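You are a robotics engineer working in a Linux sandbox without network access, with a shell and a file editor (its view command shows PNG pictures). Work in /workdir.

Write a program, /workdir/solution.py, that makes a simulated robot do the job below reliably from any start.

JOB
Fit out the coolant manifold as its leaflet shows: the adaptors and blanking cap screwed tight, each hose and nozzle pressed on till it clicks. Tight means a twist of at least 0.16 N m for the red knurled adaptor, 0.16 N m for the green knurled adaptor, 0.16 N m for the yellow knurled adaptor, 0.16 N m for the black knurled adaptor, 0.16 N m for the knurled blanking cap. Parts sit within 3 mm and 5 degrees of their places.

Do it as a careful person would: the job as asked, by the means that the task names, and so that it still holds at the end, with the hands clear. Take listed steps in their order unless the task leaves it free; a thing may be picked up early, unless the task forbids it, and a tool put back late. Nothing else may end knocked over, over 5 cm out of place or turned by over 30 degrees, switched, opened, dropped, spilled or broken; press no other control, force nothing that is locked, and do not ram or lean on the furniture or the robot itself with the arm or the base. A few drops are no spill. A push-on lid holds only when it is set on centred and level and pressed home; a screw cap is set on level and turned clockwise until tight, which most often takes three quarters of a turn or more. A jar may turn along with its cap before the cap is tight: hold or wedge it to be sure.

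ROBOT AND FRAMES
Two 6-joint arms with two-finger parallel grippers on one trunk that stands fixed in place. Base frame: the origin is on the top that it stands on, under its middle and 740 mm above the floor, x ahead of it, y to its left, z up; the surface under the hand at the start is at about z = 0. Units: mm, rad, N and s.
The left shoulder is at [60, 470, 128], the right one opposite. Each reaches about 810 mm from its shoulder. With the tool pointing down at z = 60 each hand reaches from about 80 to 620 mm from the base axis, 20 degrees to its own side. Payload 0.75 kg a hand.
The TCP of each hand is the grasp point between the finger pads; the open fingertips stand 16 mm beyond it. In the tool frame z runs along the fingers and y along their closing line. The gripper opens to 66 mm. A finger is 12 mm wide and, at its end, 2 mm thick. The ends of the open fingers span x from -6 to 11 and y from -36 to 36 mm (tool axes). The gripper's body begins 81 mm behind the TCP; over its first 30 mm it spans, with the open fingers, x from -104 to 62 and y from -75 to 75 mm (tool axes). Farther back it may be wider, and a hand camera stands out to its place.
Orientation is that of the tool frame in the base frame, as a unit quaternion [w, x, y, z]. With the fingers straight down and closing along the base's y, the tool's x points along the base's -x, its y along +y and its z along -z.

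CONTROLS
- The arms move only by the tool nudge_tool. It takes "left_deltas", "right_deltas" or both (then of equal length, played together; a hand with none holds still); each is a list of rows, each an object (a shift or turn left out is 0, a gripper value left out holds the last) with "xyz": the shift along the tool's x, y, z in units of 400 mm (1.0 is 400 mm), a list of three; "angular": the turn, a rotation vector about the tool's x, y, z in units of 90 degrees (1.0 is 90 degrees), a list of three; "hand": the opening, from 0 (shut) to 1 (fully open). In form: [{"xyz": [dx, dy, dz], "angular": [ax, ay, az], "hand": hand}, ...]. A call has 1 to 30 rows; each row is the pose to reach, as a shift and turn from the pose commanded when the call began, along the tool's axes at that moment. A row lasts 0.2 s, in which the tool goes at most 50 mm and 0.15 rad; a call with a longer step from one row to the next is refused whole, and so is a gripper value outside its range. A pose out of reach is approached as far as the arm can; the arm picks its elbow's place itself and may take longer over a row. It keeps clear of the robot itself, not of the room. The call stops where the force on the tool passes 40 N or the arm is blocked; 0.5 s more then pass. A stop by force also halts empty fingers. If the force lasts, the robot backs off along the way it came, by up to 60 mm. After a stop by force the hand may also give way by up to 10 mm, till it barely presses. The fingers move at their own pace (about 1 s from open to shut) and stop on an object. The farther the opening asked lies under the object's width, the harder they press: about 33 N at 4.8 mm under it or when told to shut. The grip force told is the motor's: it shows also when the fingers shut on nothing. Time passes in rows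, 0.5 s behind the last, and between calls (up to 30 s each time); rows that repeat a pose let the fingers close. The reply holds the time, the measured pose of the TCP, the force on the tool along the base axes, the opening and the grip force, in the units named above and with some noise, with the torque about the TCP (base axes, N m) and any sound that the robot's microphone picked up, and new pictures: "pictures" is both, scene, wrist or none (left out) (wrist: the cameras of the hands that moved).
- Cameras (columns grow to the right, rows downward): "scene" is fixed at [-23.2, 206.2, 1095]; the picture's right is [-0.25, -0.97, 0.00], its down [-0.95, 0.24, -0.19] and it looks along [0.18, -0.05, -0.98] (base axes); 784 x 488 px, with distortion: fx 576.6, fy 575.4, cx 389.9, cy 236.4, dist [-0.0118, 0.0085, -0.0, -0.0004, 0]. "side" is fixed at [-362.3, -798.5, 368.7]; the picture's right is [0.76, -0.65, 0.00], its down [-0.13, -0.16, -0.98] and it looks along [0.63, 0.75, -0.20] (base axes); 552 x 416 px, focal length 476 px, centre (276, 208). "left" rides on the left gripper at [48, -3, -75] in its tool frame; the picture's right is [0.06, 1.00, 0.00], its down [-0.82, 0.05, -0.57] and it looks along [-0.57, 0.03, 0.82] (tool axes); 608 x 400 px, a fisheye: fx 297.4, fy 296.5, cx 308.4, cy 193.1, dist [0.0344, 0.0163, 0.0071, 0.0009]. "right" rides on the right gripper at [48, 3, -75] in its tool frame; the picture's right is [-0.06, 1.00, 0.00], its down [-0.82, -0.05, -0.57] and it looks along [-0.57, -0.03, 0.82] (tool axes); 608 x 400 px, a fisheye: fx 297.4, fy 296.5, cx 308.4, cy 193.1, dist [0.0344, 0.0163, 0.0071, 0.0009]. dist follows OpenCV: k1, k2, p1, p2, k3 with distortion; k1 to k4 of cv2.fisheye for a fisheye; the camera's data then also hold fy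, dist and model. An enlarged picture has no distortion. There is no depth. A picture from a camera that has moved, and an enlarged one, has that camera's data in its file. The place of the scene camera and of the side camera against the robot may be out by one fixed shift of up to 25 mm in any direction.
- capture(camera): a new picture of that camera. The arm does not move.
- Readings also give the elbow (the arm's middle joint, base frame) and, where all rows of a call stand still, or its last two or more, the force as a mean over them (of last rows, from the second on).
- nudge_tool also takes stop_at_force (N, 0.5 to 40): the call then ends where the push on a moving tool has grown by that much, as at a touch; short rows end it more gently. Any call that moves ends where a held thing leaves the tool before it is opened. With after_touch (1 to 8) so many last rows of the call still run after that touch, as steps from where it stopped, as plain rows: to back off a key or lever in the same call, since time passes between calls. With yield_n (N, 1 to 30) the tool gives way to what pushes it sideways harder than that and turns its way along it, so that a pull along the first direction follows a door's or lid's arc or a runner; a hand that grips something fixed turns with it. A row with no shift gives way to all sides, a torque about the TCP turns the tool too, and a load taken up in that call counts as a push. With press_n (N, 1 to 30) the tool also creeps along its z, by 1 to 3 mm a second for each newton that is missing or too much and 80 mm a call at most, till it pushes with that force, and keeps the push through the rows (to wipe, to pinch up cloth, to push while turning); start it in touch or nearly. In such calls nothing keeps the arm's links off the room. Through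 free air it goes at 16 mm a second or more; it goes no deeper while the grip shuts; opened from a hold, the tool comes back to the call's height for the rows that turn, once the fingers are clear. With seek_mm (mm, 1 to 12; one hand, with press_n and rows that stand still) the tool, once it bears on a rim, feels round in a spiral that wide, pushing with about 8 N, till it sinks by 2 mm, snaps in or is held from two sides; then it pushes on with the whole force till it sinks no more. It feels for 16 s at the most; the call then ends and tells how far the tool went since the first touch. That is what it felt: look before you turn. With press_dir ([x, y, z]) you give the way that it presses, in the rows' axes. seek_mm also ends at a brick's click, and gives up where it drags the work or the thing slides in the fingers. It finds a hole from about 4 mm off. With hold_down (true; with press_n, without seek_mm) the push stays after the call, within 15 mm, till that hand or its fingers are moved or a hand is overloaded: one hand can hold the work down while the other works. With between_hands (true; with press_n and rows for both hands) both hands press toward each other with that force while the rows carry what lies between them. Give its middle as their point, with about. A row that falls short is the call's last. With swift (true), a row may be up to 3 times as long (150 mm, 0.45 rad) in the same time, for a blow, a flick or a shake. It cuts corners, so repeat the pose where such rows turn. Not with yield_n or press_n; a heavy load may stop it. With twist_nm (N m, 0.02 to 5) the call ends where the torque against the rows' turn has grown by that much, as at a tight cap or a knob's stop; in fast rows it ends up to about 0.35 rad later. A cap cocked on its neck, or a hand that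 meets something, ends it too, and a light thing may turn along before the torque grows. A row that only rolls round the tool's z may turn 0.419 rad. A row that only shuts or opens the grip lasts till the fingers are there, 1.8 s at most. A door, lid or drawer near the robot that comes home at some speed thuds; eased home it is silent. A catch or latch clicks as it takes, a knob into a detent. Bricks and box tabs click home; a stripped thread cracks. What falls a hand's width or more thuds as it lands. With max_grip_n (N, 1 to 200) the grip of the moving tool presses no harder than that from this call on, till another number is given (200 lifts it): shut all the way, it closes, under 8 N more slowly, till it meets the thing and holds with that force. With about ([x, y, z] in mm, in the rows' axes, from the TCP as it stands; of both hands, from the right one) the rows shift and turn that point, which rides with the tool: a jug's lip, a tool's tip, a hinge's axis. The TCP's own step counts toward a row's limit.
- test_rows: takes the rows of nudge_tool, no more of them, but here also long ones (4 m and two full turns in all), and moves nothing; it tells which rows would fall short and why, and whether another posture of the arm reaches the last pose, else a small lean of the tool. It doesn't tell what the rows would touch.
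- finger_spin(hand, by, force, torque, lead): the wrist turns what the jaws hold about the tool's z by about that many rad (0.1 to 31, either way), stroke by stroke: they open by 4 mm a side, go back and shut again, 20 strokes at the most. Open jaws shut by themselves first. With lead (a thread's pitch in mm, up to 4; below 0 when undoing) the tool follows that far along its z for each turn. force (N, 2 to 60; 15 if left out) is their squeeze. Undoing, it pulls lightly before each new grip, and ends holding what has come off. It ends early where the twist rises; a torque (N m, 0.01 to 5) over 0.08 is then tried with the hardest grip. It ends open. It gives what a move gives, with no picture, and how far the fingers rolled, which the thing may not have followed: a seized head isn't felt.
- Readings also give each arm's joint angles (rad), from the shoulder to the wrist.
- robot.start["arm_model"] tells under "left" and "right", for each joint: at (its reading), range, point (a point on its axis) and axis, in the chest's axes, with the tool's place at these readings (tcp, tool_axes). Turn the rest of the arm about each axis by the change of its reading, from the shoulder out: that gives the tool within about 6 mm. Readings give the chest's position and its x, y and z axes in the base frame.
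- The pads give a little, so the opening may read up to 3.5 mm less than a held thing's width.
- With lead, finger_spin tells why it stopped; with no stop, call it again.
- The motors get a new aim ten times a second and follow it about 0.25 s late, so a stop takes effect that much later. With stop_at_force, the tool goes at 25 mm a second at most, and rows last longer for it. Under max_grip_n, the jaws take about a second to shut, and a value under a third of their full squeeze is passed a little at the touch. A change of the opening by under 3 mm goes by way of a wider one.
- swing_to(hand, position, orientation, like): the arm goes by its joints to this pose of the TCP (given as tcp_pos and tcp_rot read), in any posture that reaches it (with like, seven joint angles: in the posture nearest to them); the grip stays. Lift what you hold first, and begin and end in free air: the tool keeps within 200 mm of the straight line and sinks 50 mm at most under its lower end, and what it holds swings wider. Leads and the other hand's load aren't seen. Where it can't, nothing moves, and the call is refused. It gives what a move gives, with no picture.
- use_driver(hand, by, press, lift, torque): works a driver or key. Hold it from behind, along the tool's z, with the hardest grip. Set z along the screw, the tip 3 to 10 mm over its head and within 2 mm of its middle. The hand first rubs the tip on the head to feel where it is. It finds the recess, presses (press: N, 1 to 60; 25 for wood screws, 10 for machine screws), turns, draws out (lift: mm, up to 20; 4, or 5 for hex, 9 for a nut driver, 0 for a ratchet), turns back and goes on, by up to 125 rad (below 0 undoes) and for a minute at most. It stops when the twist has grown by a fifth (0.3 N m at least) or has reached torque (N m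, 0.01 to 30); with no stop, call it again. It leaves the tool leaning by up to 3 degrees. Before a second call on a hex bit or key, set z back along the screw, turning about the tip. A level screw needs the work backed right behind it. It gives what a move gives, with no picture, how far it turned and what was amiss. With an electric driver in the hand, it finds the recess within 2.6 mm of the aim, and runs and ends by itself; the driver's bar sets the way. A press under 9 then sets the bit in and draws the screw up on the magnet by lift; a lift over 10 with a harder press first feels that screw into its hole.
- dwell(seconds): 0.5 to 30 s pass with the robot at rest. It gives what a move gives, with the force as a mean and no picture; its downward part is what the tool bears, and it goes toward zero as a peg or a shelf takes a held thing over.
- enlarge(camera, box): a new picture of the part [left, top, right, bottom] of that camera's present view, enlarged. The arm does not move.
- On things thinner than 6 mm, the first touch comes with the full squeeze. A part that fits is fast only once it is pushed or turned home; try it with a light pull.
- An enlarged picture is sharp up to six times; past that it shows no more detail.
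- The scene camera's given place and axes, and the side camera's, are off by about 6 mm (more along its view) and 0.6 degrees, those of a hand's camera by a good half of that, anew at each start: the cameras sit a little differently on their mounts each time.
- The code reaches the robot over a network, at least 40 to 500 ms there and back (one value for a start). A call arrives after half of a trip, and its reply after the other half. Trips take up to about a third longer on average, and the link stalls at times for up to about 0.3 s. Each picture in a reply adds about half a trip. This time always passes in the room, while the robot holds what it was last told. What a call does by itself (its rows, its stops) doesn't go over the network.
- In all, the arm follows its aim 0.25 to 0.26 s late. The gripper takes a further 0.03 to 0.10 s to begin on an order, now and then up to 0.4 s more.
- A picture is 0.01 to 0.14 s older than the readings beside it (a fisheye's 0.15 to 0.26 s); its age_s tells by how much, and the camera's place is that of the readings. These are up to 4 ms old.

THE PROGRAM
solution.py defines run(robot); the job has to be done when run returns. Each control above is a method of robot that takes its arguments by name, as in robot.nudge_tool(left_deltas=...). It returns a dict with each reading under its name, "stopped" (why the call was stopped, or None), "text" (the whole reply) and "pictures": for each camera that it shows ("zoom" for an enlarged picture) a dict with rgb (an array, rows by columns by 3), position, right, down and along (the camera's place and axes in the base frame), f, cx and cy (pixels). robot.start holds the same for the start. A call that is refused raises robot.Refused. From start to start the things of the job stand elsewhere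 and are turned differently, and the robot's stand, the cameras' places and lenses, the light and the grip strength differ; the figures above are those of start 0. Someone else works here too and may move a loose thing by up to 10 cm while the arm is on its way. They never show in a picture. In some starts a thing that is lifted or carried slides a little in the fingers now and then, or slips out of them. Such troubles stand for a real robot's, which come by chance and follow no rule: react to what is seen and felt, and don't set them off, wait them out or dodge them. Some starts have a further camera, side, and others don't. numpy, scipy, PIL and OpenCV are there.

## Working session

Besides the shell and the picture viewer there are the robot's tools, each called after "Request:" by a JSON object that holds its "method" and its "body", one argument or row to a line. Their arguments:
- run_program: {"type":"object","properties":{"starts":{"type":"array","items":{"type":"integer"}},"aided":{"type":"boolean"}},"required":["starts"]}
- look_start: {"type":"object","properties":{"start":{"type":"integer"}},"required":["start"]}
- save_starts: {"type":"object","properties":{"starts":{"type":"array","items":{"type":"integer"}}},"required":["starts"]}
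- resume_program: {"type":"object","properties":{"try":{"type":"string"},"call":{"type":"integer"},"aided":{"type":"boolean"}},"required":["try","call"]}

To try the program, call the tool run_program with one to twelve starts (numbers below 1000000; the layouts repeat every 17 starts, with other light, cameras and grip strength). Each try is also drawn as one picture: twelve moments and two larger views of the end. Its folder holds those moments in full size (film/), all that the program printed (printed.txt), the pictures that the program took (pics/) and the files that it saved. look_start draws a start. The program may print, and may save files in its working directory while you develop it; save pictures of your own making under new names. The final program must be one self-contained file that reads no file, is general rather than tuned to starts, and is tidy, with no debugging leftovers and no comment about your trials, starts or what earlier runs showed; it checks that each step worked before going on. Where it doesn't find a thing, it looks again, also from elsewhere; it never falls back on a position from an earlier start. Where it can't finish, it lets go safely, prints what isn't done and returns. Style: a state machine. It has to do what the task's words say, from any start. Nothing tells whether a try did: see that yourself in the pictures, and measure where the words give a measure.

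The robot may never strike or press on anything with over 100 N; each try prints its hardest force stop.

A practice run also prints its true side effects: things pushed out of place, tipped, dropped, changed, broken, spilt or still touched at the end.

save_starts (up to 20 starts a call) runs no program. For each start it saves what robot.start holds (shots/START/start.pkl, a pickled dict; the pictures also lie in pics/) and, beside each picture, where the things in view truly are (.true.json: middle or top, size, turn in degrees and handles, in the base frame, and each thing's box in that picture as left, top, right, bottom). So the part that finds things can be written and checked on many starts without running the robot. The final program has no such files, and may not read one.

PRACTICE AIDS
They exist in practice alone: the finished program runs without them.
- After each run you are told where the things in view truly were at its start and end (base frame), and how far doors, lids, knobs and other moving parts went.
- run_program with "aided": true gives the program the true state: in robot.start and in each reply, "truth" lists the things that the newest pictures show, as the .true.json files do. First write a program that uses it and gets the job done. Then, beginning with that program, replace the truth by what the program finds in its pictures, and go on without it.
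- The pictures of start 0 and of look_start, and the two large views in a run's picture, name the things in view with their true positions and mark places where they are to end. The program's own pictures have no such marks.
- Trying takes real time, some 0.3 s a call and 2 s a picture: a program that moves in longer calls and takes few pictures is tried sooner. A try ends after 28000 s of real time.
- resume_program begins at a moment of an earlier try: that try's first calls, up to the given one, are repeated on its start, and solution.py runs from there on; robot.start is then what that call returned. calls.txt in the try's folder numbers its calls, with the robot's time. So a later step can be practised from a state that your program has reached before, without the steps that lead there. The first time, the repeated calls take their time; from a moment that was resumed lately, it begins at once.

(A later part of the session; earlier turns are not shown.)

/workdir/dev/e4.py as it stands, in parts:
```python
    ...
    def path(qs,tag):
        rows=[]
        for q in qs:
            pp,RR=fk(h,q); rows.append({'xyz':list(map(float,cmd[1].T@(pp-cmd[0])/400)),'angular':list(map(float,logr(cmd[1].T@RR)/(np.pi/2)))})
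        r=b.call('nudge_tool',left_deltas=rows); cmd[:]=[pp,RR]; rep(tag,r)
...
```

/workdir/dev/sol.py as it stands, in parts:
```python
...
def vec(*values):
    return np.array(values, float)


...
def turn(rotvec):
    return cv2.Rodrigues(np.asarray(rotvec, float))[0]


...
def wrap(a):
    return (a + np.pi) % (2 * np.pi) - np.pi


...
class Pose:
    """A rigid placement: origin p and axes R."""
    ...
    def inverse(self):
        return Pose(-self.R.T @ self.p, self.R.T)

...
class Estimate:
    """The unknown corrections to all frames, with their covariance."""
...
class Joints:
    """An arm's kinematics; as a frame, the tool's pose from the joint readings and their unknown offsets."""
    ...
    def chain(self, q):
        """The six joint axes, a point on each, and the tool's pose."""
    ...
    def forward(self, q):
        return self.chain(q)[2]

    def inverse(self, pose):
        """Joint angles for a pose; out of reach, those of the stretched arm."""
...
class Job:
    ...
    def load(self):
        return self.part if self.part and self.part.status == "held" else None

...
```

Request:
{"method": "run_program", "body": {
  "starts": [0,2,3,4],
  "aided": true
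}}

```text
start 0: the program ran to its end; ended at 341 s after 170 calls; force stops 0; side effects: none; picture: runs/023_start0/film.png
truly, at the start (base frame, mm): red knurled adaptor middle [390.0, 36.0, 16.0], turned -17.0 degrees; longest hose middle [355.0, -122.0, 60.0], turned -84.0 degrees; cone nozzle middle [147.0, 130.0, 18.0], turned -60.0 degrees; green knurled adaptor middle [91.0, -11.0, 16.0], turned 137.0 degrees; medium hose middle [98.0, -179.0, 30.0], turned -158.0 degrees; needle nozzle middle [353.0, 103.0, 25.0], turned -22.0 degrees; yellow knurled adaptor middle [299.0, 389.0, 16.0], turned -40.0 degrees; short hose middle [346.0, 185.0, 22.0], turned -151.0 degrees; flare nozzle middle [68.0, 105.0, 18.0], turned 118.0 degrees; black knurled adaptor middle [139.0, 54.0, 16.0], turned 32.0 degrees; long hose middle [310.0, 119.0, 39.0], turned -96.0 degrees; stub nozzle middle [251.0, -263.0, 12.0], turned -170.0 degrees; knurled blanking cap middle [90.0, 309.0, 9.0], turned 55.0 degrees; wheel arbor middle [355.0, -335.0, 104.0], turned -90.0 degrees; knurled nut middle [355.0, -415.0, 20.0], turned -90.0 degrees; wheel pack leaflet middle [529.0, -560.0, 133.0], turned -90.0 degrees
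truly, at the end (base frame, mm): red knurled adaptor middle [235.0, 178.0, 58.0], turned -3.0 degrees; longest hose middle [355.0, -122.0, 60.0], turned -84.0 degrees; cone nozzle middle [147.0, 130.0, 18.0], turned -60.0 degrees; green knurled adaptor middle [91.0, -11.0, 16.0], turned 137.0 degrees; medium hose middle [98.0, -179.0, 30.0], turned -158.0 degrees; needle nozzle middle [353.0, 103.0, 25.0], turned -22.0 degrees; yellow knurled adaptor middle [299.0, 389.0, 16.0], turned -40.0 degrees; short hose middle [346.0, 185.0, 22.0], turned -151.0 degrees; flare nozzle middle [68.0, 105.0, 18.0], turned 118.0 degrees; black knurled adaptor middle [139.0, 54.0, 16.0], turned 32.0 degrees; long hose middle [310.0, 119.0, 39.0], turned -96.0 degrees; stub nozzle middle [251.0, -263.0, 12.0], turned -170.0 degrees; knurled blanking cap middle [90.0, 309.0, 9.0], turned 55.0 degrees; fittings board middle [250.0, 295.0, 9.0], turned -90.0 degrees; wheel arbor middle [355.0, -335.0, 104.0], turned -90.0 degrees; brass bush middle [275.0, -415.0, 26.0], turned -90.0 degrees
screw, red adaptor: stopped in row 5 (left hand): the arm was blocked (hand on something outside); the commanded pose is now the measured one
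screw, red adaptor: stopped in row 6 (left hand): the arm was blocked (hand on something outside); the commanded pose is now the measured one
Not done: the red adaptor is seated, not fitted.
Not done: the longest hose is loose, not fitted.
Not done: the cone nozzle is loose, not fitted.
Not done: the green adaptor is loose, not fitted.
Not done: the medium hose is loose, not fitted.
Not done: the needle nozzle is loose, not fitted.
Not done: the blanking cap is loose, not fitted.
Not done: the yellow adaptor is loose, not fitted.
Not done: the short hose is loose, not fitted.
Not done: the flare nozzle is loose, not fitted.
Not done: the black adaptor is loose, not fitted.
Not done: the long hose is loose, not fitted.
Not done: the stub nozzle is loose, not fitted.
calls 170 t 341.4 real 615 fitted 0 MB 375

start 2: the program ran to its end; ended at 424 s after 242 calls; force stops 0; side effects: none; picture: runs/023_start2/film.png
truly, at the start (base frame, mm): red knurled adaptor middle [334.0, 344.0, 16.0], turned -76.0 degrees; longest hose middle [452.0, -210.0, 60.0], turned -94.0 degrees; cone nozzle middle [251.0, -72.0, 18.0], turned 135.0 degrees; green knurled adaptor middle [458.0, 35.0, 16.0], turned -23.0 degrees; medium hose middle [177.0, -225.0, 30.0], turned -131.0 degrees; needle nozzle middle [475.0, -282.0, 37.0], turned 143.0 degrees; yellow knurled adaptor middle [266.0, 112.0, 16.0], turned -97.0 degrees; short hose middle [270.0, -119.0, 22.0], turned -50.0 degrees; flare nozzle middle [488.0, 98.0, 18.0], turned -127.0 degrees; black knurled adaptor middle [180.0, -67.0, 16.0], turned -166.0 degrees; long hose middle [507.0, -93.0, 39.0], turned 161.0 degrees; stub nozzle middle [371.0, -16.0, 12.0], turned -19.0 degrees; knurled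 blanking cap middle [298.0, 238.0, 21.0], turned -96.0 degrees; hose board middle [361.0, -234.0, 10.0], turned -94.0 degrees; fittings board middle [346.0, 236.0, 9.0], turned -86.0 degrees; coolant header leaflet middle [629.0, 20.0, 133.0], turned -90.0 degrees
truly, at the end (base frame, mm): red knurled adaptor middle [335.0, 128.0, 58.0], turned -107.0 degrees; longest hose middle [335.0, 128.0, 113.0], turned -74.0 degrees; cone nozzle middle [251.0, -72.0, 18.0], turned 135.0 degrees; green knurled adaptor middle [458.0, 35.0, 16.0], turned -23.0 degrees; medium hose middle [177.0, -225.0, 30.0], turned -131.0 degrees; needle nozzle middle [473.0, -282.0, 37.0], turned 143.0 degrees; yellow knurled adaptor middle [266.0, 112.0, 16.0], turned -97.0 degrees; short hose middle [270.0, -119.0, 22.0], turned -50.0 degrees; flare nozzle middle [488.0, 98.0, 18.0], turned -127.0 degrees; black knurled adaptor middle [180.0, -67.0, 16.0], turned -166.0 degrees; long hose middle [507.0, -93.0, 39.0], turned 161.0 degrees; stub nozzle middle [371.0, -16.0, 12.0], turned -19.0 degrees; knurled blanking cap middle [298.0, 238.0, 21.0], turned -96.0 degrees; hose board middle [359.0, -235.0, 10.0], turned -94.0 degrees; blue spacer middle [290.0, -465.0, 20.0], turned -90.0 degrees; red spacer middle [290.0, -385.0, 21.0], turned -90.0 degrees
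grasp, cone nozzle: the fingers met something
grasp, cone nozzle: the fingers met something
Not done: the cone nozzle is lost, not fitted.
Not done: the green adaptor is loose, not fitted.
Not done: the medium hose is loose, not fitted.
Not done: the needle nozzle is loose, not fitted.
Not done: the blanking cap is loose, not fitted.
Not done: the yellow adaptor is loose, not fitted.
Not done: the short hose is loose, not fitted.
Not done: the flare nozzle is loose, not fitted.
Not done: the black adaptor is loose, not fitted.
Not done: the long hose is loose, not fitted.
Not done: the stub nozzle is loose, not fitted.
calls 242 t 423.9 real 806 fitted 2 MB 401

start 3: the program ran to its end; ended at 378 s after 225 calls; force stops 0; side effects: none; picture: runs/023_start3/film.png
truly, at the start (base frame, mm): red knurled adaptor middle [469.0, 50.0, 16.0], turned -74.0 degrees; longest hose middle [460.0, -147.0, 60.0], turned -82.0 degrees; cone nozzle middle [421.0, -65.0, 18.0], turned 126.0 degrees; green knurled adaptor middle [398.0, 366.0, 16.0], turned -35.0 degrees; medium hose middle [275.0, -282.0, 30.0], turned 103.0 degrees; needle nozzle middle [203.0, -141.0, 25.0], turned -142.0 degrees; yellow knurled adaptor middle [214.0, 335.0, 16.0], turned 36.0 degrees; short hose middle [535.0, -248.0, 22.0], turned -35.0 degrees; flare nozzle middle [191.0, -199.0, 18.0], turned -112.0 degrees; black knurled adaptor middle [165.0, -30.0, 16.0], turned -137.0 degrees; long hose middle [465.0, -61.0, 39.0], turned 121.0 degrees; stub nozzle middle [378.0, 57.0, 12.0], turned -66.0 degrees; knurled blanking cap middle [206.0, 178.0, 9.0], turned -18.0 degrees; brass bush middle [375.0, -465.0, 26.0], turned -90.0 degrees; knurled nut middle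 [455.0, -465.0, 20.0], turned -90.0 degrees; wheel arbor middle [455.0, -385.0, 104.0], turned -90.0 degrees
truly, at the end (base frame, mm): red knurled adaptor middle [335.0, 128.0, 58.0], turned 160.0 degrees; longest hose middle [335.0, 129.0, 113.0], turned -56.0 degrees; cone nozzle middle [335.0, 129.0, 171.0], turned -152.0 degrees; green knurled adaptor middle [398.0, 366.0, 16.0], turned -35.0 degrees; medium hose middle [275.0, -282.0, 30.0], turned 103.0 degrees; needle nozzle middle [203.0, -141.0, 25.0], turned -142.0 degrees; yellow knurled adaptor middle [214.0, 335.0, 16.0], turned 36.0 degrees; short hose middle [535.0, -248.0, 22.0], turned -35.0 degrees; flare nozzle middle [191.0, -199.0, 18.0], turned -112.0 degrees; black knurled adaptor middle [165.0, -30.0, 16.0], turned -137.0 degrees; long hose middle [465.0, -61.0, 39.0], turned 121.0 degrees; stub nozzle middle [378.0, 57.0, 12.0], turned -66.0 degrees; knurled blanking cap middle [206.0, 178.0, 9.0], turned -18.0 degrees; blue spacer middle [290.0, -465.0, 20.0], turned -90.0 degrees; red spacer middle [290.0, -385.0, 21.0], turned -90.0 degrees; brass bush middle [375.0, -465.0, 26.0], turned -90.0 degrees
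Not done: the green adaptor is loose, not fitted.
Not done: the medium hose is loose, not fitted.
Not done: the needle nozzle is loose, not fitted.
Not done: the blanking cap is loose, not fitted.
Not done: the yellow adaptor is loose, not fitted.
Not done: the short hose is loose, not fitted.
Not done: the flare nozzle is loose, not fitted.
Not done: the black adaptor is loose, not fitted.
Not done: the long hose is loose, not fitted.
Not done: the stub nozzle is loose, not fitted.
calls 225 t 377.6 real 759 fitted 3 MB 360

start 4: the program ran to its end; ended at 398 s after 244 calls; force stops 0; side effects: none; picture: runs/023_start4/film.png
truly, at the start (base frame, mm): red knurled adaptor middle [363.0, 338.0, 28.0], turned -31.0 degrees; longest hose middle [455.0, -158.0, 60.0], turned -90.0 degrees; cone nozzle middle [427.0, -263.0, 18.0], turned -32.0 degrees; green knurled adaptor middle [412.0, 90.0, 16.0], turned 125.0 degrees; medium hose middle [350.0, -180.0, 42.0], turned -103.0 degrees; needle nozzle middle [477.0, 10.0, 25.0], turned -9.0 degrees; yellow knurled adaptor middle [270.0, 120.0, 16.0], turned -92.0 degrees; short hose middle [247.0, -48.0, 22.0], turned 66.0 degrees; flare nozzle middle [176.0, -205.0, 18.0], turned 87.0 degrees; black knurled adaptor middle [260.0, 18.0, 16.0], turned -46.0 degrees; long hose middle [516.0, -224.0, 39.0], turned -102.0 degrees; stub nozzle middle [394.0, -2.0, 12.0], turned 9.0 degrees; knurled blanking cap middle [198.0, 172.0, 9.0], turned -33.0 degrees; hose board middle [365.0, -188.0, 10.0], turned -90.0 degrees; fittings board middle [356.0, 282.0, 9.0], turned -86.0 degrees; coolant header leaflet middle [612.0, 17.0, 133.0], turned -89.0 degrees
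truly, at the end (base frame, mm): red knurled adaptor middle [335.0, 128.0, 58.0], turned -42.0 degrees; longest hose middle [335.0, 128.0, 113.0], turned -64.0 degrees; cone nozzle middle [335.0, 128.0, 170.0], turned 7.0 degrees; green knurled adaptor middle [412.0, 90.0, 16.0], turned 125.0 degrees; medium hose middle [350.0, -180.0, 42.0], turned -103.0 degrees; needle nozzle middle [477.0, 10.0, 25.0], turned -9.0 degrees; yellow knurled adaptor middle [270.0, 120.0, 16.0], turned -92.0 degrees; short hose middle [247.0, -48.0, 22.0], turned 66.0 degrees; flare nozzle middle [176.0, -205.0, 18.0], turned 87.0 degrees; black knurled adaptor middle [260.0, 18.0, 16.0], turned -46.0 degrees; long hose middle [516.0, -224.0, 39.0], turned -102.0 degrees; stub nozzle middle [394.0, -2.0, 12.0], turned 9.0 degrees; knurled blanking cap middle [198.0, 172.0, 9.0], turned -33.0 degrees; blue spacer middle [290.0, -465.0, 20.0], turned -90.0 degrees; red spacer middle [290.0, -385.0, 21.0], turned -90.0 degrees; brass bush middle [375.0, -465.0, 26.0], turned -90.0 degrees
Not done: the green adaptor is loose, not fitted.
Not done: the medium hose is loose, not fitted.
Not done: the needle nozzle is loose, not fitted.
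Not done: the blanking cap is loose, not fitted.
Not done: the yellow adaptor is loose, not fitted.
Not done: the short hose is loose, not fitted.
Not done: the flare nozzle is loose, not fitted.
Not done: the black adaptor is loose, not fitted.
Not done: the long hose is loose, not fitted.
Not done: the stub nozzle is loose, not fitted.
calls 244 t 397.9 real 781 fitted 3 MB 364
```

```bash
cd /workdir && free -m && cut -c1-260 runs/023_start3/log.txt
```

```text
               total        used        free      shared  buff/cache   available
Mem:            3984         252        3823          13          64        3731
Swap:              0           0           0
[0 0] SURVEY 
[38 71]  found [('short hose', 'loose', np.float64(0.56), 0)]
[38 71] CHOOSE  real 228
[38 71]  plan red adaptor left at [470.1  47.    0. ] tilt 0 lean -15 h 10 open 46.0 cost 1.2 1.0 fit
[38 71] APPROACH red adaptor
[42 114]   settle1.5 n1 [3.5 4.1 2.4] -> [1.3 0.  0.8] ax0.1
[43 114]   look v1.00 s0.87 err[ 0.5 -0.  -0.3] tilt 0.3/0 z16 
[45 117]   settle1.5 n2 [ 2.6  0.2 28.5] -> [-0.8 -1.2 -1.2] ax0.2
[46 117]   look v1.00 s0.87 err[ 1.   1.2 -0.3] tilt 0.3/0 z16 
[46 117] GRASP red adaptor
[52 122]   lower n6 [-1.5  0.2 -1. ] ax0.8 [16.1 14.  11.6  8.7  6.8  1.2 -0.9]
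[54 124]   settle0.7 n2 [-1.5  0.2 -1. ] -> [ 0.6 -0.2 -1.6] ax0.9
[57 128]   look v0.78 s0.82 inhand [ 0.6  0.3 17. ] d[ 1.4  0.3 -0.4] ax[14.1  0.3] err[1.2 0.2 0.6] tilt 1.1/0 z54 
[57 128]  opening 24.8
[57 128] CARRY red adaptor
[60 135]   look v0.77 s0.80 inhand [ 0.8  0.4 16.5] d[ 0.2  0.  -0.4] ax[14.1  0.2] err[0.4 0.4 3.1] tilt 1.0/1 z113 
[60 135] SEAT red adaptor
[62 137]   settle3 n2 [-0.2 -3.1  5.6] -> [0.  1.  3.8] ax0.2
[63 139]   settle2 n1 [ 0.3  0.7 32.1] -> [ 1.2 -0.2  2.6] ax0.2
[64 139]   look v0.77 s0.78 inhand [ 0.9  0.4 16.5] d[ 0.2  0.  -0.1] ax[13.9  0.1] err[-0.4  1.3  2.8] tilt 1.2/1 z82 
[65 140]   settle0.6 n1 [1.2 0.6 4.6] -> [-0.1 -0.3  2.3] ax0.4
[74 148]   lower n9 [-1.3  0.5  6.6] ax0.6 [24.  21.6 16.2 12.5  6.7  6.7  6.7  6.7  6.6  6.6]
[76 153] VERIFY red adaptor
[77 153]   look v1.00 s0.87 err[0.4 0.6 1.1] tilt 0.9/0 z62 
[77 153] SCREW red adaptor
[81 162]   settle1.5 n1 [ 2.8 -0.8  3.6] -> [ 1.  -1.   3.2] ax0.4
[82 162]   look v1.00 s0.91 err[0.5 0.3 0.9] tilt 0.5/0 z62 
[84 166]   settle0.7 n2 [ 1.1 -0.6 51.2] -> [-0.6  0.1  0.2] ax0.2
[90 178]   settle0.7 n2 [-0.7  0.9 -3.1] -> [-0.2  0.4 -4. ] ax0.3
[100 195]   settle0.7 n6 [ 0.4  0.1 -8.2] -> [ 0.2 -0.  -0.1] ax0.5
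[106 207]   settle0.7 n2 [ 1.3 -1.3 -1.9] -> [-0.3  0.6 -2.2] ax0.3
[108 211]    reply stopped in row 12 (left hand): the torque grew by the amount asked; the commanded pose is now the measured one stopped in row 12 (left hand): the torque grew by the amount asked; the commanded pose is now the measured one
[109 212]    reply stopped in row 3 (left hand): the torque grew by the amount asked; the commanded pose is now the measured one stopped in row 3 (left hand): the torque grew by the amount asked; the commanded pose is now the measured one
[112 217] VERIFY red adaptor
[113 217]   look v1.00 s0.96 err[0.7 0.7 0.4] tilt 0.2/0 z58 
[113 217] CHOOSE  real 453
[113 217]  plan longest hose right at [ 459.2 -151.7   12.3] tilt 0 lean 30 h 25 open 41.5 cost 1.9 1.7 fit
[113 217] APPROACH longest hose
[117 230]   look v0.63 s0.99 err[-0.8 -0.6  0.2] tilt 0.1/0 z60 
[120 235]   settle1.5 n3 [ 0.7 -0.3 80.2] -> [-1.2 -0.4 -0.4] ax1.0
[121 235]   look v1.00 s0.86 err[-0.9 -0.8  0.1] tilt 0.1/0 z60 
[121 235] GRASP longest hose
[128 242]   lower n7 [ 0.2 -0.4  0.5] ax0.7 [17.7 14.7 12.3  7.8  5.9  4.8  2.3  0.4]
[131 246]   look v0.65 s0.65 inhand [12.5  0.1 32.1] d[-0.7  0.1  0.8] ax[-27.7   0.7] err[-0.5 -1.   0.9] tilt 0.7/1 z148 
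[131 246]  opening 19.0
[131 246] CARRY longest hose
[133 250]   look v0.65 s0.66 inhand [12.3  0.1 32.4] d[-0.2  0.   0.2] ax[-27.4   0.7] err[ 0.1 -0.2  0.3] tilt 0.9/0 z167 
[133 250] SEAT longest hose
[135 252]   settle3 n2 [-5.4  3.8  6.9] -> [ 0.6 -0.4 -1. ] ax0.6
[137 254]   settle2 n2 [ 0.7 -0.1 24. ] -> [-0.4 -0.3 -2.1] ax0.1
[138 254]   look v0.66 s0.69 inhand [12.6  0.1 32.1] d[ 0.2 -0.  -0.2] ax[-27.7   0.7] err[ 0.9  0.1 -0.3] tilt 1.4/1 z134 
[139 256]   settle0.6 n1 [-1.3 -0.4  0.5] -> [-0.1 -0.4  0.5] ax0.2
[143 259]   lower n4 [-0.1  0.5 24.5] ax1.8 [25.4 22.9 23.  23.1 24.4]
[145 261]   look v0.64 s0.67 inhand [12.5  0.1 32.1] d[-0. -0. -0.] ax[-27.4   0.7] err[-0.2 -0.6  0.1] tilt 1.8/1 z140 
[150 266]   settle0.6 n5 [-2.  -0.9  6.9] -> [ 0.   0.2 -3.8] ax0.6
[158 273]    reply None heard: snap
[160 275]   lower n10 [ 1.  -0.1  4.1] ax0.3 [21.1 19.6 15.  12.1  7.   5.   5.   5.   3.9  3.9  4. ]
[160 275] SNAP longest hose
[167 291] VERIFY longest hose
[168 291]   look v1.00 s0.96 err[ 0.6  0.6 -0.6] tilt 0.4/0 z113 
[168 291] CHOOSE  real 597
[168 291]  plan cone nozzle left at [420.1 -68.5   0. ] tilt 0 lean -30 h 13 open 41.5 cost 2.1 1.7 fit
[168 291] APPROACH cone nozzle
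[174 311]   settle1.5 n1 [-2.9 -0.1 -1.9] -> [-1.2  0.8 -2.1] ax0.2
[175 311]   look v1.00 s0.96 err[ 0.2 -0.3  0. ] tilt 0.2/0 z18 
[176 313]   settle1.5 n1 [-2.6 -1.8 31.1] -> [-1.3 -0.4  0.3] ax0.2
[177 313]   look v1.00 s0.96 err[ 0.3 -0.1  0. ] tilt 0.2/0 z18 
[177 313] GRASP cone nozzle
[182 318]   lower n5 [-0.   1.5 -1.9] ax0.7 [17.3 16.2  7.9  7.3  3.4 -1.8]
[186 321]   settle0.7 n4 [-0.   1.5 -1.9] -> [-0.5 -0.  -2.2] ax0.2
[189 325]   look v0.73 s0.50 inhand [-3.4  0.2 19.1] d[ 0.1  0.2 -0.2] ax[28.8  0.2] err[-0.5 -0.7 -1.4] tilt 1.8/2 z54 
[189 325]  opening 20.5
[189 325] CARRY cone nozzle
[191 330]   look v0.71 s0.69 inhand [-3.3  0.3 18.7] d[ 0.1  0.1 -0.3] ax[28.8  0.3] err[ 0.6 -0.7 -1.1] tilt 0.9/1 z224 
[191 330] SEAT cone nozzle
[193 332]   settle3 n2 [1.  1.5 5.5] -> [-0.6  0.3  4.6] ax0.8
[195 335]   settle2 n2 [-0.3 -0.3 29.7] -> [-0.9  0.1 -0.7] ax0.1
[196 335]   look v0.71 s0.73 inhand [-3.2  0.3 18.4] d[ 0.1  0.  -0.3] ax[28.9  0.3] err[ 0.9 -0.5 -0.3] tilt 3.0/3 z192 
[201 340]   settle0.6 n5 [-0.4  0.9  1.2] -> [ 0.4 -0.2  1.5] ax0.9
[208 346]    reply None heard: pop
[211 348]    reply None heard: snap
[214 351]   lower n13 [-0.4 -0.9  4.1] ax0.6 [26.7 27.  26.7 22.3 17.7 12.   9.3  6.1  5.4  5.4  4.9  4.1  4.1  4.2]
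[214 351] SNAP cone nozzle
[221 368] VERIFY cone nozzle
[222 368]   look v1.00 s1.00 err[ 0.7 -0.  -1.5] tilt 0.4/1 z171 
[222 368] CHOOSE  real 747
[222 368] FINISH 
```

```bash
cd /workdir && sed -n '/SEAT/,$p' runs/023_start0/log.txt | cut -c1-260; echo ------; grep -n -A14 "plan cone" runs/023_start2/log.txt | cut -c1-260
```

```text
[57 126] SEAT red adaptor
[58 128]   settle3 n1 [ 0.8 -0.1  9.2] -> [ 0.4 -0.  -1.5] ax0.3
[59 129]   settle2 n1 [ 0.7 -0.5 26.9] -> [ 0.1 -1.5 -0.5] ax0.2
[60 129]   look v0.62 s0.98 inhand [ 1.4  0.3 16.1] d[ 0.   0.  -0.1] ax[ 0.7 -0.4] err[0.2 0.8 1.7] tilt 1.5/1 z79 
[62 131]   settle0.6 n2 [-0.7 -0.9  0.8] -> [ 0.2  0.1 -0.7] ax0.4
[72 139]   lower n10 [-0.1  0.   5.3] ax0.3 [20.9 16.7 13.6  9.3  7.6  5.3  5.3  5.3  5.3  5.3  5.3]
[74 143] VERIFY red adaptor
[75 143]   look v1.00 s0.97 err[0.  0.8 1.1] tilt 0.3/0 z62 
[75 143] SCREW red adaptor
[79 152]   look v1.00 s0.82 err[0.1 0.4 0.5] tilt 0.0/0 z62 
[81 156]   settle0.7 n2 [ 0.3  0.9 49.8] -> [-0.1  0.5  1.1] ax0.3
[87 167]   settle0.7 n2 [-1.4  1.4 -1.7] -> [-0.  -0.6 -1.7] ax0.1
[102 192]   settle0.7 n7 [-0.4  0.2 -6.3] -> [-0.   0.9  2.1] ax0.0
[104 197]    reply stopped in row 12 (left hand): the torque grew by the amount asked; the commanded pose is now the measured one stopped in row 12 (left hand): the torque grew by the amount asked; the commanded pose is now the measured one
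[112 207]   settle0.7 n5 [-0.9 -2.4  1.6] -> [ 0.3 -0.1  1.8] ax0.5
[114 210]    reply stopped in row 6 (left hand): the held thing left the tool; the commanded pose is now the measured one stopped in row 6 (left hand): the held thing left the tool; the commanded pose is now the measured one
[118 217]    reply stopped in row 5 (left hand): the arm was blocked (hand on something outside); the commanded pose is now the measured one stops so far: 1 | stopped in row 5 (left hand): the arm was blocked (hand on something outside); the commanded pose is 
[118 217] TROUBLE stopped in row 5 (left hand): the arm was blocked (hand on something outside); the commanded pose is now the measured one
[118 217] RECOVER red adaptor
[119 219]    reply None stops so far: 1
[119 219] SURVEY 
[120 225]    reply None stops so far: 1
[121 226]    reply None stops so far: 1
[127 229]    reply None stops so far: 1
[128 231]    reply None stops so far: 1
[130 234]    reply None stops so far: 1
[132 237]    reply None stops so far: 1
[134 242]    reply None stops so far: 1
[136 247]    reply None stops so far: 1
[137 250]    reply None stops so far: 1
[139 254]    reply None stops so far: 1
[141 256]    reply None stops so far: 1
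[142 261]    reply None stops so far: 1
[143 263]    reply None stops so far: 1
[145 266]    reply None stops so far: 1
[147 270]    reply None stops so far: 1
[149 275]    reply None stops so far: 1
[151 280]    reply None stops so far: 1
[152 283]    reply None stops so far: 1
[154 287]    reply None stops so far: 1
[155 287]  found []
[155 287] CHOOSE  real 545
[155 287] SCREW red adaptor
[156 316]    reply None stops so far: 1
[157 321]    reply None stops so far: 1
[158 322]    reply None stops so far: 1
[159 324]    reply None stops so far: 1
[160 325]    reply None stops so far: 1
[160 325]   settle1.5 n1 [ 3.1 -0.9  5.1] -> [ 0.6 -0.5  1.5] ax0.2
[161 325]   look v1.00 s0.83 err[ 0.2  0.3 -0.1] tilt 0.2/0 z58 
[162 327]    reply None stops so far: 1
[163 328]    reply None stops so far: 1
[164 329]    reply None stops so far: 1
[164 329]   settle0.7 n3 [-0.1  0.7 48.6] -> [-0.2 -0.1 -2.4] ax0.2
[165 330]    reply None stops so far: 1
[166 334]    reply stopped in row 10 (left hand): the held thing left the tool; the commanded pose is now the measured one stops so far: 1 | stopped in row 10 (left hand): the held thing left the tool; the commanded pose is now the measured one
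[167 335]    reply None stops so far: 1
[168 337]    reply None stops so far: 1
[169 339]    reply stopped in row 6 (left hand): the arm was blocked (hand on something outside); the commanded pose is now the measured one stops so far: 2 | stopped in row 6 (left hand): the arm was blocked (hand on something outside); the commanded pose is 
[169 339] TROUBLE stopped in row 6 (left hand): the arm was blocked (hand on something outside); the commanded pose is now the measured one
[169 339] RECOVER red adaptor
[170 341]    reply None stops so far: 2
------
59:[170 274]  plan cone nozzle left at [258.9 -69.9  -0. ] tilt 0 lean -0 h 10 open 41.5 cost 1.2 0.9 fit
60-[170 274] APPROACH cone nozzle
61-[177 292]   settle1.5 n2 [-2.  -0.2  0.4] -> [ 0.8 -0.9 -1. ] ax0.2
62-[178 292]   look v1.00 s0.97 err[ 0.1 -0.2  0.3] tilt 0.3/0 z18 
63-[180 295]   settle1.5 n2 [-0.  -3.1 30.7] -> [ 0.5  0.2 -0.1] ax0.1
64-[181 295]   look v1.00 s0.94 err[ 0.1 -0.2  0.3] tilt 0.3/0 z18 
65-[181 295] GRASP cone nozzle
66-[186 299]   lower n5 [ 0.3 -1.6 15. ] ax1.3 [16.  13.3 13.3 14.  14.6 15.1]
67-[186 299] TROUBLE the fingers met something
68-[186 299] RECOVER cone nozzle
69-[187 302] SURVEY 
70-[225 372]  found []
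71-[225 372] CHOOSE  real 739
72:[225 372]  plan cone nozzle left at [258.4 -70.1   0.2] tilt 0 lean -0 h 10 open 41.5 cost 1.2 0.9 fit
73-[225 372] APPROACH cone nozzle
74-[230 412]   settle1.5 n1 [ 3.9 -0.9  3. ] -> [ 1.5 -0.1  2.4] ax0.5
75-[231 412]   look v1.00 s0.82 err[ 0.1 -0.4  0.4] tilt 0.2/0 z18 
76-[234 416]   settle1.5 n3 [ 0.8 -1.1 33.6] -> [-0.2 -0.6 -1.4] ax0.1
77-[235 416]   look v1.00 s0.90 err[ 0.1 -0.4  0.4] tilt 0.2/0 z18 
78-[235 416] GRASP cone nozzle
79-[241 421]   lower n6 [ 0.4  0.1 15. ] ax1.1 [16.2 16.4 15.9 15.  14.8 14.6 14.9]
80-[241 421] TROUBLE the fingers met something
81-[241 421] RECOVER cone nozzle
```

```bash
cd /workdir && cat > dev/jt.py <<'P'
# joint aims (dead reckoned) and readings for a range of calls: jt.py run first last
import sys,pickle; sys.path.insert(0,'/workdir/dev')
from sol import *
np.set_printoptions(precision=0,suppress=True,linewidth=200,formatter={'float':lambda v:'%5.0f'%v})
def track(run):
    M=pickle.load(open(f'/workdir/runs/{run}/moves.pkl','rb')); aim={}; out=[]
    for n,h,kw,r in M:
        side=1 if h=='left' else -1; J=Joints(Estimate(),vec(60,470*side,128.2))
        q=np.delete(r[h+'_joint angles'],2)*vec(-side,1,1,-side,1,-side); ax,pt,po=J.chain(q); q=q+np.linalg.pinv(np.cross(ax,po.p-pt).T)@(r[h+'_tcp_pos']-po.p)
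        row=kw[h+'_deltas'][-1]; old=aim.get(h)
        if old is None or r['stopped'] or 'press_n' in kw: a=q.copy()
        else: a=old+wrap(J.inverse(J.forward(old)@Pose(400*vec(*row.get('xyz',(0,0,0))),turn(np.pi/2*vec(*row.get('angular',(0,0,0))))))-old)
        aim[h]=a; out.append((n,h,kw,r,a,q,old))
    return out
if __name__=='__main__':
    last={}
    for n,h,kw,r,a,q,old in track(sys.argv[1]):
        if int(sys.argv[2])<=n<=int(sys.argv[3]): print(n,h[0],'%2d'%len(kw[h+'_deltas']),'da',(a-old)*1000,'dq',(q-last[h])*1000,'lag',(a-q)*1000,'z%.1f'%r[h+'_tcp_pos'][2],'F',np.array(r[h+'_force']),[k for k in kw if 'deltas' not in k] or '')
        last[h]=q
P
python3 dev/jt.py 023_start2 177 186; echo; python3 dev/jt.py 023_start2 231 241; echo;  python3 dev/jt.py 023_start3 135 160
```

```text
177 l  1 da [    0    -0    -0     4     8     0] dq [   -0     2    -0     7     3     0] lag [    2   -41    83    -4   -27    22] z67.3 F [    2    -7     2] 
179 l  5 da [    1   -28   156     3  -142     9] dq [    0    -8   162     5  -137     3] lag [    3   -61    78    -7   -32    28] z23.6 F [    7   -17    -1] 
180 l  2 da [    2   -26     7    -2   -11     5] dq [    2   -30    16    -0   -18     4] lag [    3   -57    69    -8   -25    29] z36.1 F [    6   -15    -1] 
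182 l  1 da [   -0     7     0    -4    -4     1] dq [    0    -2    12     0   -14     0] lag [    3   -49    57   -13   -14    29] z33.4 F [    5   -15     0] 
183 l  1 da [   -0     6     0    -3    -4     0] dq [    1    -1     2    -7     0     2] lag [    2   -42    56    -9   -19    28] z33.4 F [   -2     4    -3] 
184 l  1 da [   -0     6     0     0    -6    -0] dq [   -0     1    -4    -0     1     0] lag [    3   -37    60    -9   -26    28] z34.1 F [   -3     6    -1] 
185 l  1 da [   -0     6     0     1    -4    -0] dq [   -0     0    -2    -0    -3     0] lag [    3   -32    63    -7   -27    28] z34.7 F [   -2     4     0] 
186 l  1 da [    0   -14    -1    -0     7    -0] dq [    0    -0    -1     0    -2     0] lag [    3   -45    63    -8   -18    28] z35.2 F [    2    -5    -1] 

232 l  5 da [   -5   -16   143    11  -143     7] dq [    0     0   155     7  -147     7] lag [   -2   -54    68    -7   -22    25] z25.9 F [    6   -15    -1] 
233 l  2 da [   -5   -20    -5     1     1    -0] dq [   -6   -14    -2     4     5     0] lag [   -1   -60    65    -9   -26    24] z34.5 F [    1    -1    -4] 
234 l  1 da [   -0     0     0     1    -8    -0] dq [   -0    -4    -1    -0    -8     0] lag [   -0   -57    66    -8   -26    24] z36.7 F [    3   -12    -1] 
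236 l  1 da [   -0     7     1     5    -3    -1] dq [    0    -1     1     5    -8     0] lag [   -1   -48    65    -8   -22    24] z37.1 F [    1    -5    -2] 
237 l  1 da [   -0     7     1     2     2    -0] dq [    0    -0     2     0    -2     0] lag [   -1   -41    64    -7   -18    23] z36.6 F [    0    -1    -1] 
238 l  1 da [   -0     7     1     1     2    -0] dq [   -0    -0     4    -0     1     0] lag [   -1   -34    61    -5   -17    23] z35.7 F [    3    -7     1] 
239 l  1 da [   -0     6     1     1    -1    -0] dq [   -0     1    -0    -0     3     0] lag [   -1   -29    62    -4   -21    23] z35.5 F [   -3    10    -1] 
240 l  1 da [   -0     6     1     2    -3    -0] dq [   -0     0     0     5    -2     0] lag [   -1   -23    62    -7   -22    23] z35.3 F [   -1     1     2] 
241 l  1 da [    0   -14    -1    -0     8     0] dq [   -0    -0    -1    -0     3     0] lag [   -1   -36    62    -7   -17    23] z35.6 F [    3    -9     1] 

135 r  1 da [   -0    -1     0    17     6    -7] dq [    0     0     2    12     5    -6] lag [   -8   -12    20    21   -12    -1] z145.2 F [   -2    -5    -1] 
136 r  4 da [    5   -54   170   -17  -162    14] dq [    0   -23   158   -11  -147    12] lag [   -3   -43    32    15   -27     1] z112.0 F [    7    14     1] 
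137 r  2 da [    4   -23    19    -5   -16     4] dq [    6   -24    27    -8   -22     8] lag [   -4   -42    24    18   -21    -2] z119.2 F [    6    15     1] 
139 r  1 da [    0     1    -0    -5    -4     3] dq [    0    -4     8    -2   -10     0] lag [   -4   -37    16    15   -16     0] z119.7 F [    7    16     1] 
140 r  1 da [    0     8    -0     0    -2     0] dq [   -0    -0    10     0   -13     2] lag [   -4   -29     6    15    -4    -1] z117.2 F [    6    13    -0] 
141 r  1 da [    0     8    -0    -0     0     0] dq [    2    -0    -0    -7     2     4] lag [   -6   -21     6    21    -6    -5] z117.3 F [    2     2    -1] 
142 r  1 da [    0     8    -0    -0    -1     0] dq [    0    -0     0     0    -2     1] lag [   -6   -13     5    21    -5    -6] z117.4 F [    2     4     1] 
143 r  1 da [   -0   -15     1     0     3    -1] dq [   -0     0    -5     1     5    -5] lag [   -6   -28    10    20    -8    -1] z118.7 F [    4    11     1] 
144 r  5 da [   -0    -7   -33     1    34    -2] dq [    1    -2   -22     0    31    -2] lag [   -7   -32    -0    21    -5    -1] z125.6 F [    0     1    -5] 
146 r  2 da [   -5    19    -5    10    -8    -6] dq [   -2    -1    -2    10    -9    -3] lag [  -10   -13    -4    21    -3    -4] z127.5 F [   -2    -6    -2] 
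147 r  2 da [   -2    14    -3    -1     3    -0] dq [   -1     0   -10     0     4     0] lag [  -11     1     2    19    -5    -4] z130.7 F [   -2    -2     2] 
148 r  2 da [   -1    14     6    -1    -2    -0] dq [   -2    23    -1    -0     5    -5] lag [   -9    -9    10    18   -11     0] z115.3 F [   -5   -11    -2] 
149 r  1 da [    0     0    -0     4    -1    -2] dq [   -1     1    -3     2     3     0] lag [   -7   -10    12    20   -15    -2] z115.4 F [   -5   -12    -2] 
150 r  1 da [    0     0    -0     6    -1    -3] dq [   -0    -0    -0     7    -2     0] lag [   -7   -10    13    19   -14    -5] z115.6 F [   -2    -3     0] 
151 r  1 da [    0     8    -0    -0     0     0] dq [    0     2     0     2    -2     0] lag [   -8    -5    12    17   -12    -5] z114.1 F [   -1    -2     1] 
152 r  1 da [    0     7    -0    -2     1     1] dq [   -0     6     2    -0    -3     0] lag [   -7    -4    11    14    -7    -3] z109.5 F [   -1    -5     1] 
153 r  1 da [    0     6    -0    -2     1     1] dq [   -0     3     2    -0    -0     0] lag [   -7    -1     8    13    -6    -2] z106.6 F [    0     2     2] 
154 r  1 da [    0     5    -0    -0    -1     0] dq [   -2     8    -1     0     1    -2] lag [   -5    -4     9    13    -8     0] z101.5 F [   -4    -8    -1] 
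155 r  1 da [    0     4    -0    -0    -1     0] dq [    0     3     1     0    -3     0] lag [   -5    -3     8    13    -6     0] z99.5 F [   -4    -6     1] 
156 r  1 da [    0     4    -0    -0    -1     0] dq [    0     5   -10    -2     7     0] lag [   -5    -4    18    15   -15     0] z99.5 F [   -1    -2     3] 
157 r  1 da [    0     4    -0    -0    -1     0] dq [   -0    -0     1    -0    -3     0] lag [   -5     1    17    15   -13     0] z99.5 F [   -3    -8     3] 
158 r  1 da [    0     4    -0    -0    -1     0] dq [    0    -0     3    -2    -1     0] lag [   -6     5    13    16   -13     1] z98.4 F [   -0    -1    14] 
159 r  1 da [    0     4    -0    -0    -1     0] dq [   -0    -1     2    -0    -2     0] lag [   -5    10    12    16   -12     1] z98.4 F [   -2    -3    14] 
160 r  1 da [   -0   -15     0     0     4    -1] dq [    0    -0    -0    -0     0     2] lag [   -6    -5    12    16    -8    -2] z98.5 F [   -3    -7     2] 
```

```bash
cd /workdir && grep -n "heard" runs/023_*/log.txt | cut -c1-120; python3 dev/jt.py 023_start3 200 221; sed -n '/plan longest/,$p' runs/023_start4/log.txt | grep -v "settle\|look" | cut -c1-200; python3 dev/jt.py 023_start0 100 118
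```

```text
runs/023_start2/log.txt:53:[161 258]    reply None heard: snap
runs/023_start3/log.txt:56:[158 273]    reply None heard: snap
runs/023_start3/log.txt:80:[208 346]    reply None heard: pop
runs/023_start3/log.txt:81:[211 348]    reply None heard: snap
runs/023_start4/log.txt:52:[152 263]    reply None heard: snap
runs/023_start4/log.txt:92:[231 373]    reply None heard: snap, pop
200 l  1 da [   -0     0     0    -1     8    -0] dq [    0    -1    -0     0     2     0] lag [    5   -22    11     7    -4    28] z190.9 F [    4    -9    -0] 
201 l  1 da [   -0     0     0    -1     5    -0] dq [    0    -1     1    -0     3     0] lag [    5   -21    10     6    -1    27] z191.3 F [    3    -7    -0] 
202 l  1 da [   -0    12     0    -0     3    -5] dq [    0     0     0     0     9    -3] lag [    5    -9    10     6    -7    25] z191.6 F [    0    -0    -1] 
203 l  1 da [   -0    11     0    -1    -3    -5] dq [   -0     1    -0     0    -2    -5] lag [    5     1    10     5    -9    25] z191.3 F [   -2     3     0] 
204 l  1 da [   -0    11     0    -0    -2    -5] dq [   -0     9     0    -5    -0    -4] lag [    5     3    10    10   -10    24] z186.9 F [   -0     2     1] 
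205 l  1 da [   -0    12     0     4    -0    -5] dq [   -0    11     0     3    -1    -3] lag [    5     5    11    11    -9    22] z182.3 F [   -2     1     2] 
206 l  1 da [   -0    11     0     2     1    -5] dq [    0    14     0     2     1    -2] lag [    4     1    11    11   -10    19] z176.6 F [   -3     4    -1] 
207 l  1 da [   -0     7     0     0     1    -3] dq [    0     7    -1     0     0    -4] lag [    4     1    12    11    -9    20] z173.9 F [   -4     6    -0] 
208 l  1 da [   -0     5     0     0     1    -2] dq [   -2     8    -0    -0     2    -3] lag [    6    -1    12    11   -10    21] z170.7 F [   -3     7    -2] 
209 l  1 da [   -0     4     0     0     0    -2] dq [    1     2    -0     2     2    -2] lag [    5     1    13     9   -12    21] z170.0 F [   -4     7    -0] 
210 l  1 da [   -0     4     0     0     0    -2] dq [   -0     1    -0     4    -1    -3] lag [    5     4    13     6   -10    22] z170.0 F [   -4     6     2] 
211 l  1 da [   -0     4     0     0     0    -2] dq [   -3     2    -2    -2     0    -4] lag [    8     6    15     8   -10    24] z169.5 F [   -3     4     4] 
212 l  1 da [   -0     4     0     0     0    -2] dq [   -1     4    -2     4     3     0] lag [    9     7    17     5   -13    22] z168.7 F [   -4     6     5] 
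213 l  1 da [   -0     4     0     0     0    -2] dq [    0     0    -0     0    -0     0] lag [    9    11    17     5   -13    20] z168.7 F [   -3     3     6] 
214 l  1 da [    0   -14    -0    -0    -1     7] dq [   -0     0    -1     0     2     0] lag [    9    -4    17     4   -16    27] z168.8 F [    1    -2     5] 
215 l 12 da [   -9     2   -13    -1     6   -25] dq [    0    -2     4     3   -10     2] lag [    0     0     0     0     0     0] z168.5 F [    3    -7    12] ['press_n', 'press_dir']
216 l 12 da [   -0    -6    10     2   -13    -2] dq [   -0    -6    10     2   -13    -2] lag [    0     0     0     0     0     0] z168.2 F [    0    -6    16] ['press_n', 'press_dir']
217 l 12 da [    0   -10    16     3   -17    -5] dq [    0   -10    16     3   -17    -5] lag [    0     0     0     0     0     0] z168.0 F [    1    -5    21] ['press_n', 'press_dir']
218 l  5 da [    0   -13   -60     6    58    30] dq [    6    14   -39   -10    42     5] lag [   -6   -27   -22    16    16    25] z172.7 F [   -3     7    -4] 
219 l  1 da [    0    28     0     0     5   -12] dq [   -0    11    -1     2     4    -7] lag [   -6    -9   -21    14    17    20] z168.6 F [   -2     4     0] 
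220 l  2 da [    0     0     0     0     0     0] dq [   -2     3    -2     5     4     0] lag [   -5   -12   -19     9    13    20] z168.4 F [   -1     2    -1] 
221 l  9 da [   -0    14  -180    24   158    85] dq [    2    19  -173    12   160    89] lag [   -7   -18   -26    21    11    16] z211.2 F [   -5    10    -3] 
[111 210]  plan longest hose right at [ 457.2 -157.5   12.5] tilt 0 lean 30 h 25 open 41.5 cost 1.9 1.7 fit
[111 210] APPROACH longest hose
[119 228] GRASP longest hose
[127 236]   lower n8 [-1.7  1.1 -1.2] ax0.5 [21.1 18.3 12.9  9.4  6.9  5.4  2.3  1.2 -1. ]
[133 243]  opening 18.9
[133 243] CARRY longest hose
[135 247] SEAT longest hose
[152 263]    reply None heard: snap
[154 265]   lower n14 [-0.7  0.9  3.8] ax0.3 [26.8 27.1 27.3 27.1 24.4 23.6 16.5 11.1 11.3  6.8  5.5  5.   3.9  3.9  3.9]
[154 265] SNAP longest hose
[161 282] VERIFY longest hose
[162 282] CHOOSE  real 559
[162 282]  plan cone nozzle right at [ 430.  -262.8   -0. ] tilt 0 lean -0 h 10 open 41.5 cost 0.9 1.4 ('bench', array([155., -60.,   0.]), 0)
[162 282] APPROACH cone nozzle
[168 293] GRASP cone nozzle
[176 301]   lower n8 [-0.3 -0.3  0.4] ax0.5 [22.1 17.2 12.6 10.2  6.5  5.   3.6  1.8  0.5]
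[179 305]  opening 20.6
[179 305] CARRY cone nozzle
[181 310] SET_DOWN cone nozzle
[191 320]   lower n9 [-1.5  0.7  5.7] ax0.2 [19.8 14.5 11.1  7.   6.   6.   5.9  5.9  5.8  5.8]
[194 324] CHOOSE  real 643
[194 324]  plan cone nozzle left at [153.8 -60.5  -0. ] tilt 0 lean -0 h 10 open 41.5 cost 0.8 0.9 fit
[194 324] APPROACH cone nozzle
[204 344] GRASP cone nozzle
[211 351]   lower n7 [-0.3  0.4  0.6] ax0.6 [20.  15.4  8.1  5.9  5.5  3.6  3.   0.4]
[214 355]  opening 20.6
[214 355] CARRY cone nozzle
[216 358] SEAT cone nozzle
[231 373]    reply None heard: snap, pop
[233 375]   lower n13 [ 0.5 -0.4  4.5] ax0.5 [28.9 28.6 27.  23.7 17.2 12.4 11.3  8.   5.3  5.3  5.3  4.   3.9  4.1]
[233 375] SNAP cone nozzle
[240 390] VERIFY cone nozzle
[241 390] CHOOSE  real 772
[241 390] FINISH 
100 l  1 da [   -0    -0    -0     1     4    -1] dq [    2    -1     0     0    -2     0] lag [   -1   -13   -10     4     4  6267] z62.8 F [    2    -1    -2] 
101 l  1 da [   -0    -0    -0    -3     5     2] dq [   -0    -0    -0    -0    -0     0] lag [   -1   -13   -10     1     9  6269] z62.9 F [    0    -1    -4] 
102 l  1 da [   -0    -0    -0    -3     6     2] dq [   -0    -0    -1    -0    11     2] lag [   -1   -13    -9    -2     4  6269] z63.3 F [   -0     0    -3] 
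103 l  2 da [    0     0     0     0     0     0] dq [    1     1    -1     2     2    -2] lag [   -2   -14    -9    -3     1  6271] z63.1 F [    0     0    -1] 
104 l 15 da [   -5    13    13    -1   -25 -2782] dq [   -7    -1     5    -4   -23  3489] lag [    0     0     0     0     0     0] z62.1 F [   -1     2     0] ['press_n', 'twist_nm']
105 l  3 da [    0     0     0     0     0   800] dq [   -4    -0     0    -7     9   745] lag [    4     0    -0     7    -9    55] z62.1 F [   -5     5     1] ['twist_nm']
106 l  2 da [    0     0     0     0     0     0] dq [    6     0    -0    -0    -2    42] lag [   -1    -0    -0     7    -7    13] z62.0 F [   -2     1    -0] 
107 l 13 da [    0     0     0     0     0  2007] dq [    1    -0     0     2    -5 -4271] lag [   -2    -0    -0     5    -2  6291] z62.0 F [   -2     1    -2] 
108 l  1 da [    0    -0     0    12     7    -6] dq [   -1    -0     0     5     0   -10] lag [   -1     0    -0    12     4  6295] z62.1 F [    1    -1    -1] 
109 l  1 da [    0    -0     0     8     7    -5] dq [    0     0    -0    13    10    -7] lag [   -2    -0    -0     7     1  6297] z62.2 F [    0     1    -2] 
110 l  1 da [    0    -0     0    -6    -2     3] dq [   -0    -0    -0    -0     2    -4] lag [   -2     0     0     1    -3  6304] z62.3 F [   -1     1     0] 
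111 l  1 da [    0    -0     0    -6    -4     3] dq [   -0     0    -1    -4     1     2] lag [   -1    -0     1    -0    -7  6306] z62.4 F [   -1     2     1] 
112 l  1 da [   -0     0    -0    -1    -4     0] dq [    0     0     0     0    -5     2] lag [   -1    -0     1    -1    -6  6304] z62.3 F [    0    -1     1] 
113 l  2 da [    0     0     0     0     0     0] dq [    1     0    -1    -3    -1     3] lag [   -3    -1     1     2    -5  6301] z62.3 F [    0     1     0] 
114 l 15 da [  -37    -1    12   -27    28 -4742] dq [  -40    -2    13   -25    23  1559] lag [    0     0     0     0     0     0] z59.7 F [   -2     1    -0] ['press_n', 'twist_nm']
115 l  2 da [    0     0     0     0     0     0] dq [   -0    -1    -0    -0    -3     0] lag [    0     1     0     0     3     0] z60.0 F [   -1     2    -1] 
116 l  5 da [    0     0     0     0     0 -1559] dq [  -32    -0   -15   -12   -19 -1506] lag [   32     1    16    12    21   -53] z63.8 F [    2   -16    -4] 
117 l  5 da [   74    12     4    37     2   -43] dq [   -0     1    -1     2    -4   -25] lag [  106    12    21    47    27   -71] z63.8 F [  -12   -19     3] 
118 l  5 da [ -108   -11   -22   -45   -26    61] dq [   -2     1    -1     2     0   -10] lag [    0     0     0     0     0     0] z63.7 F [   -2     1    -1] 
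```

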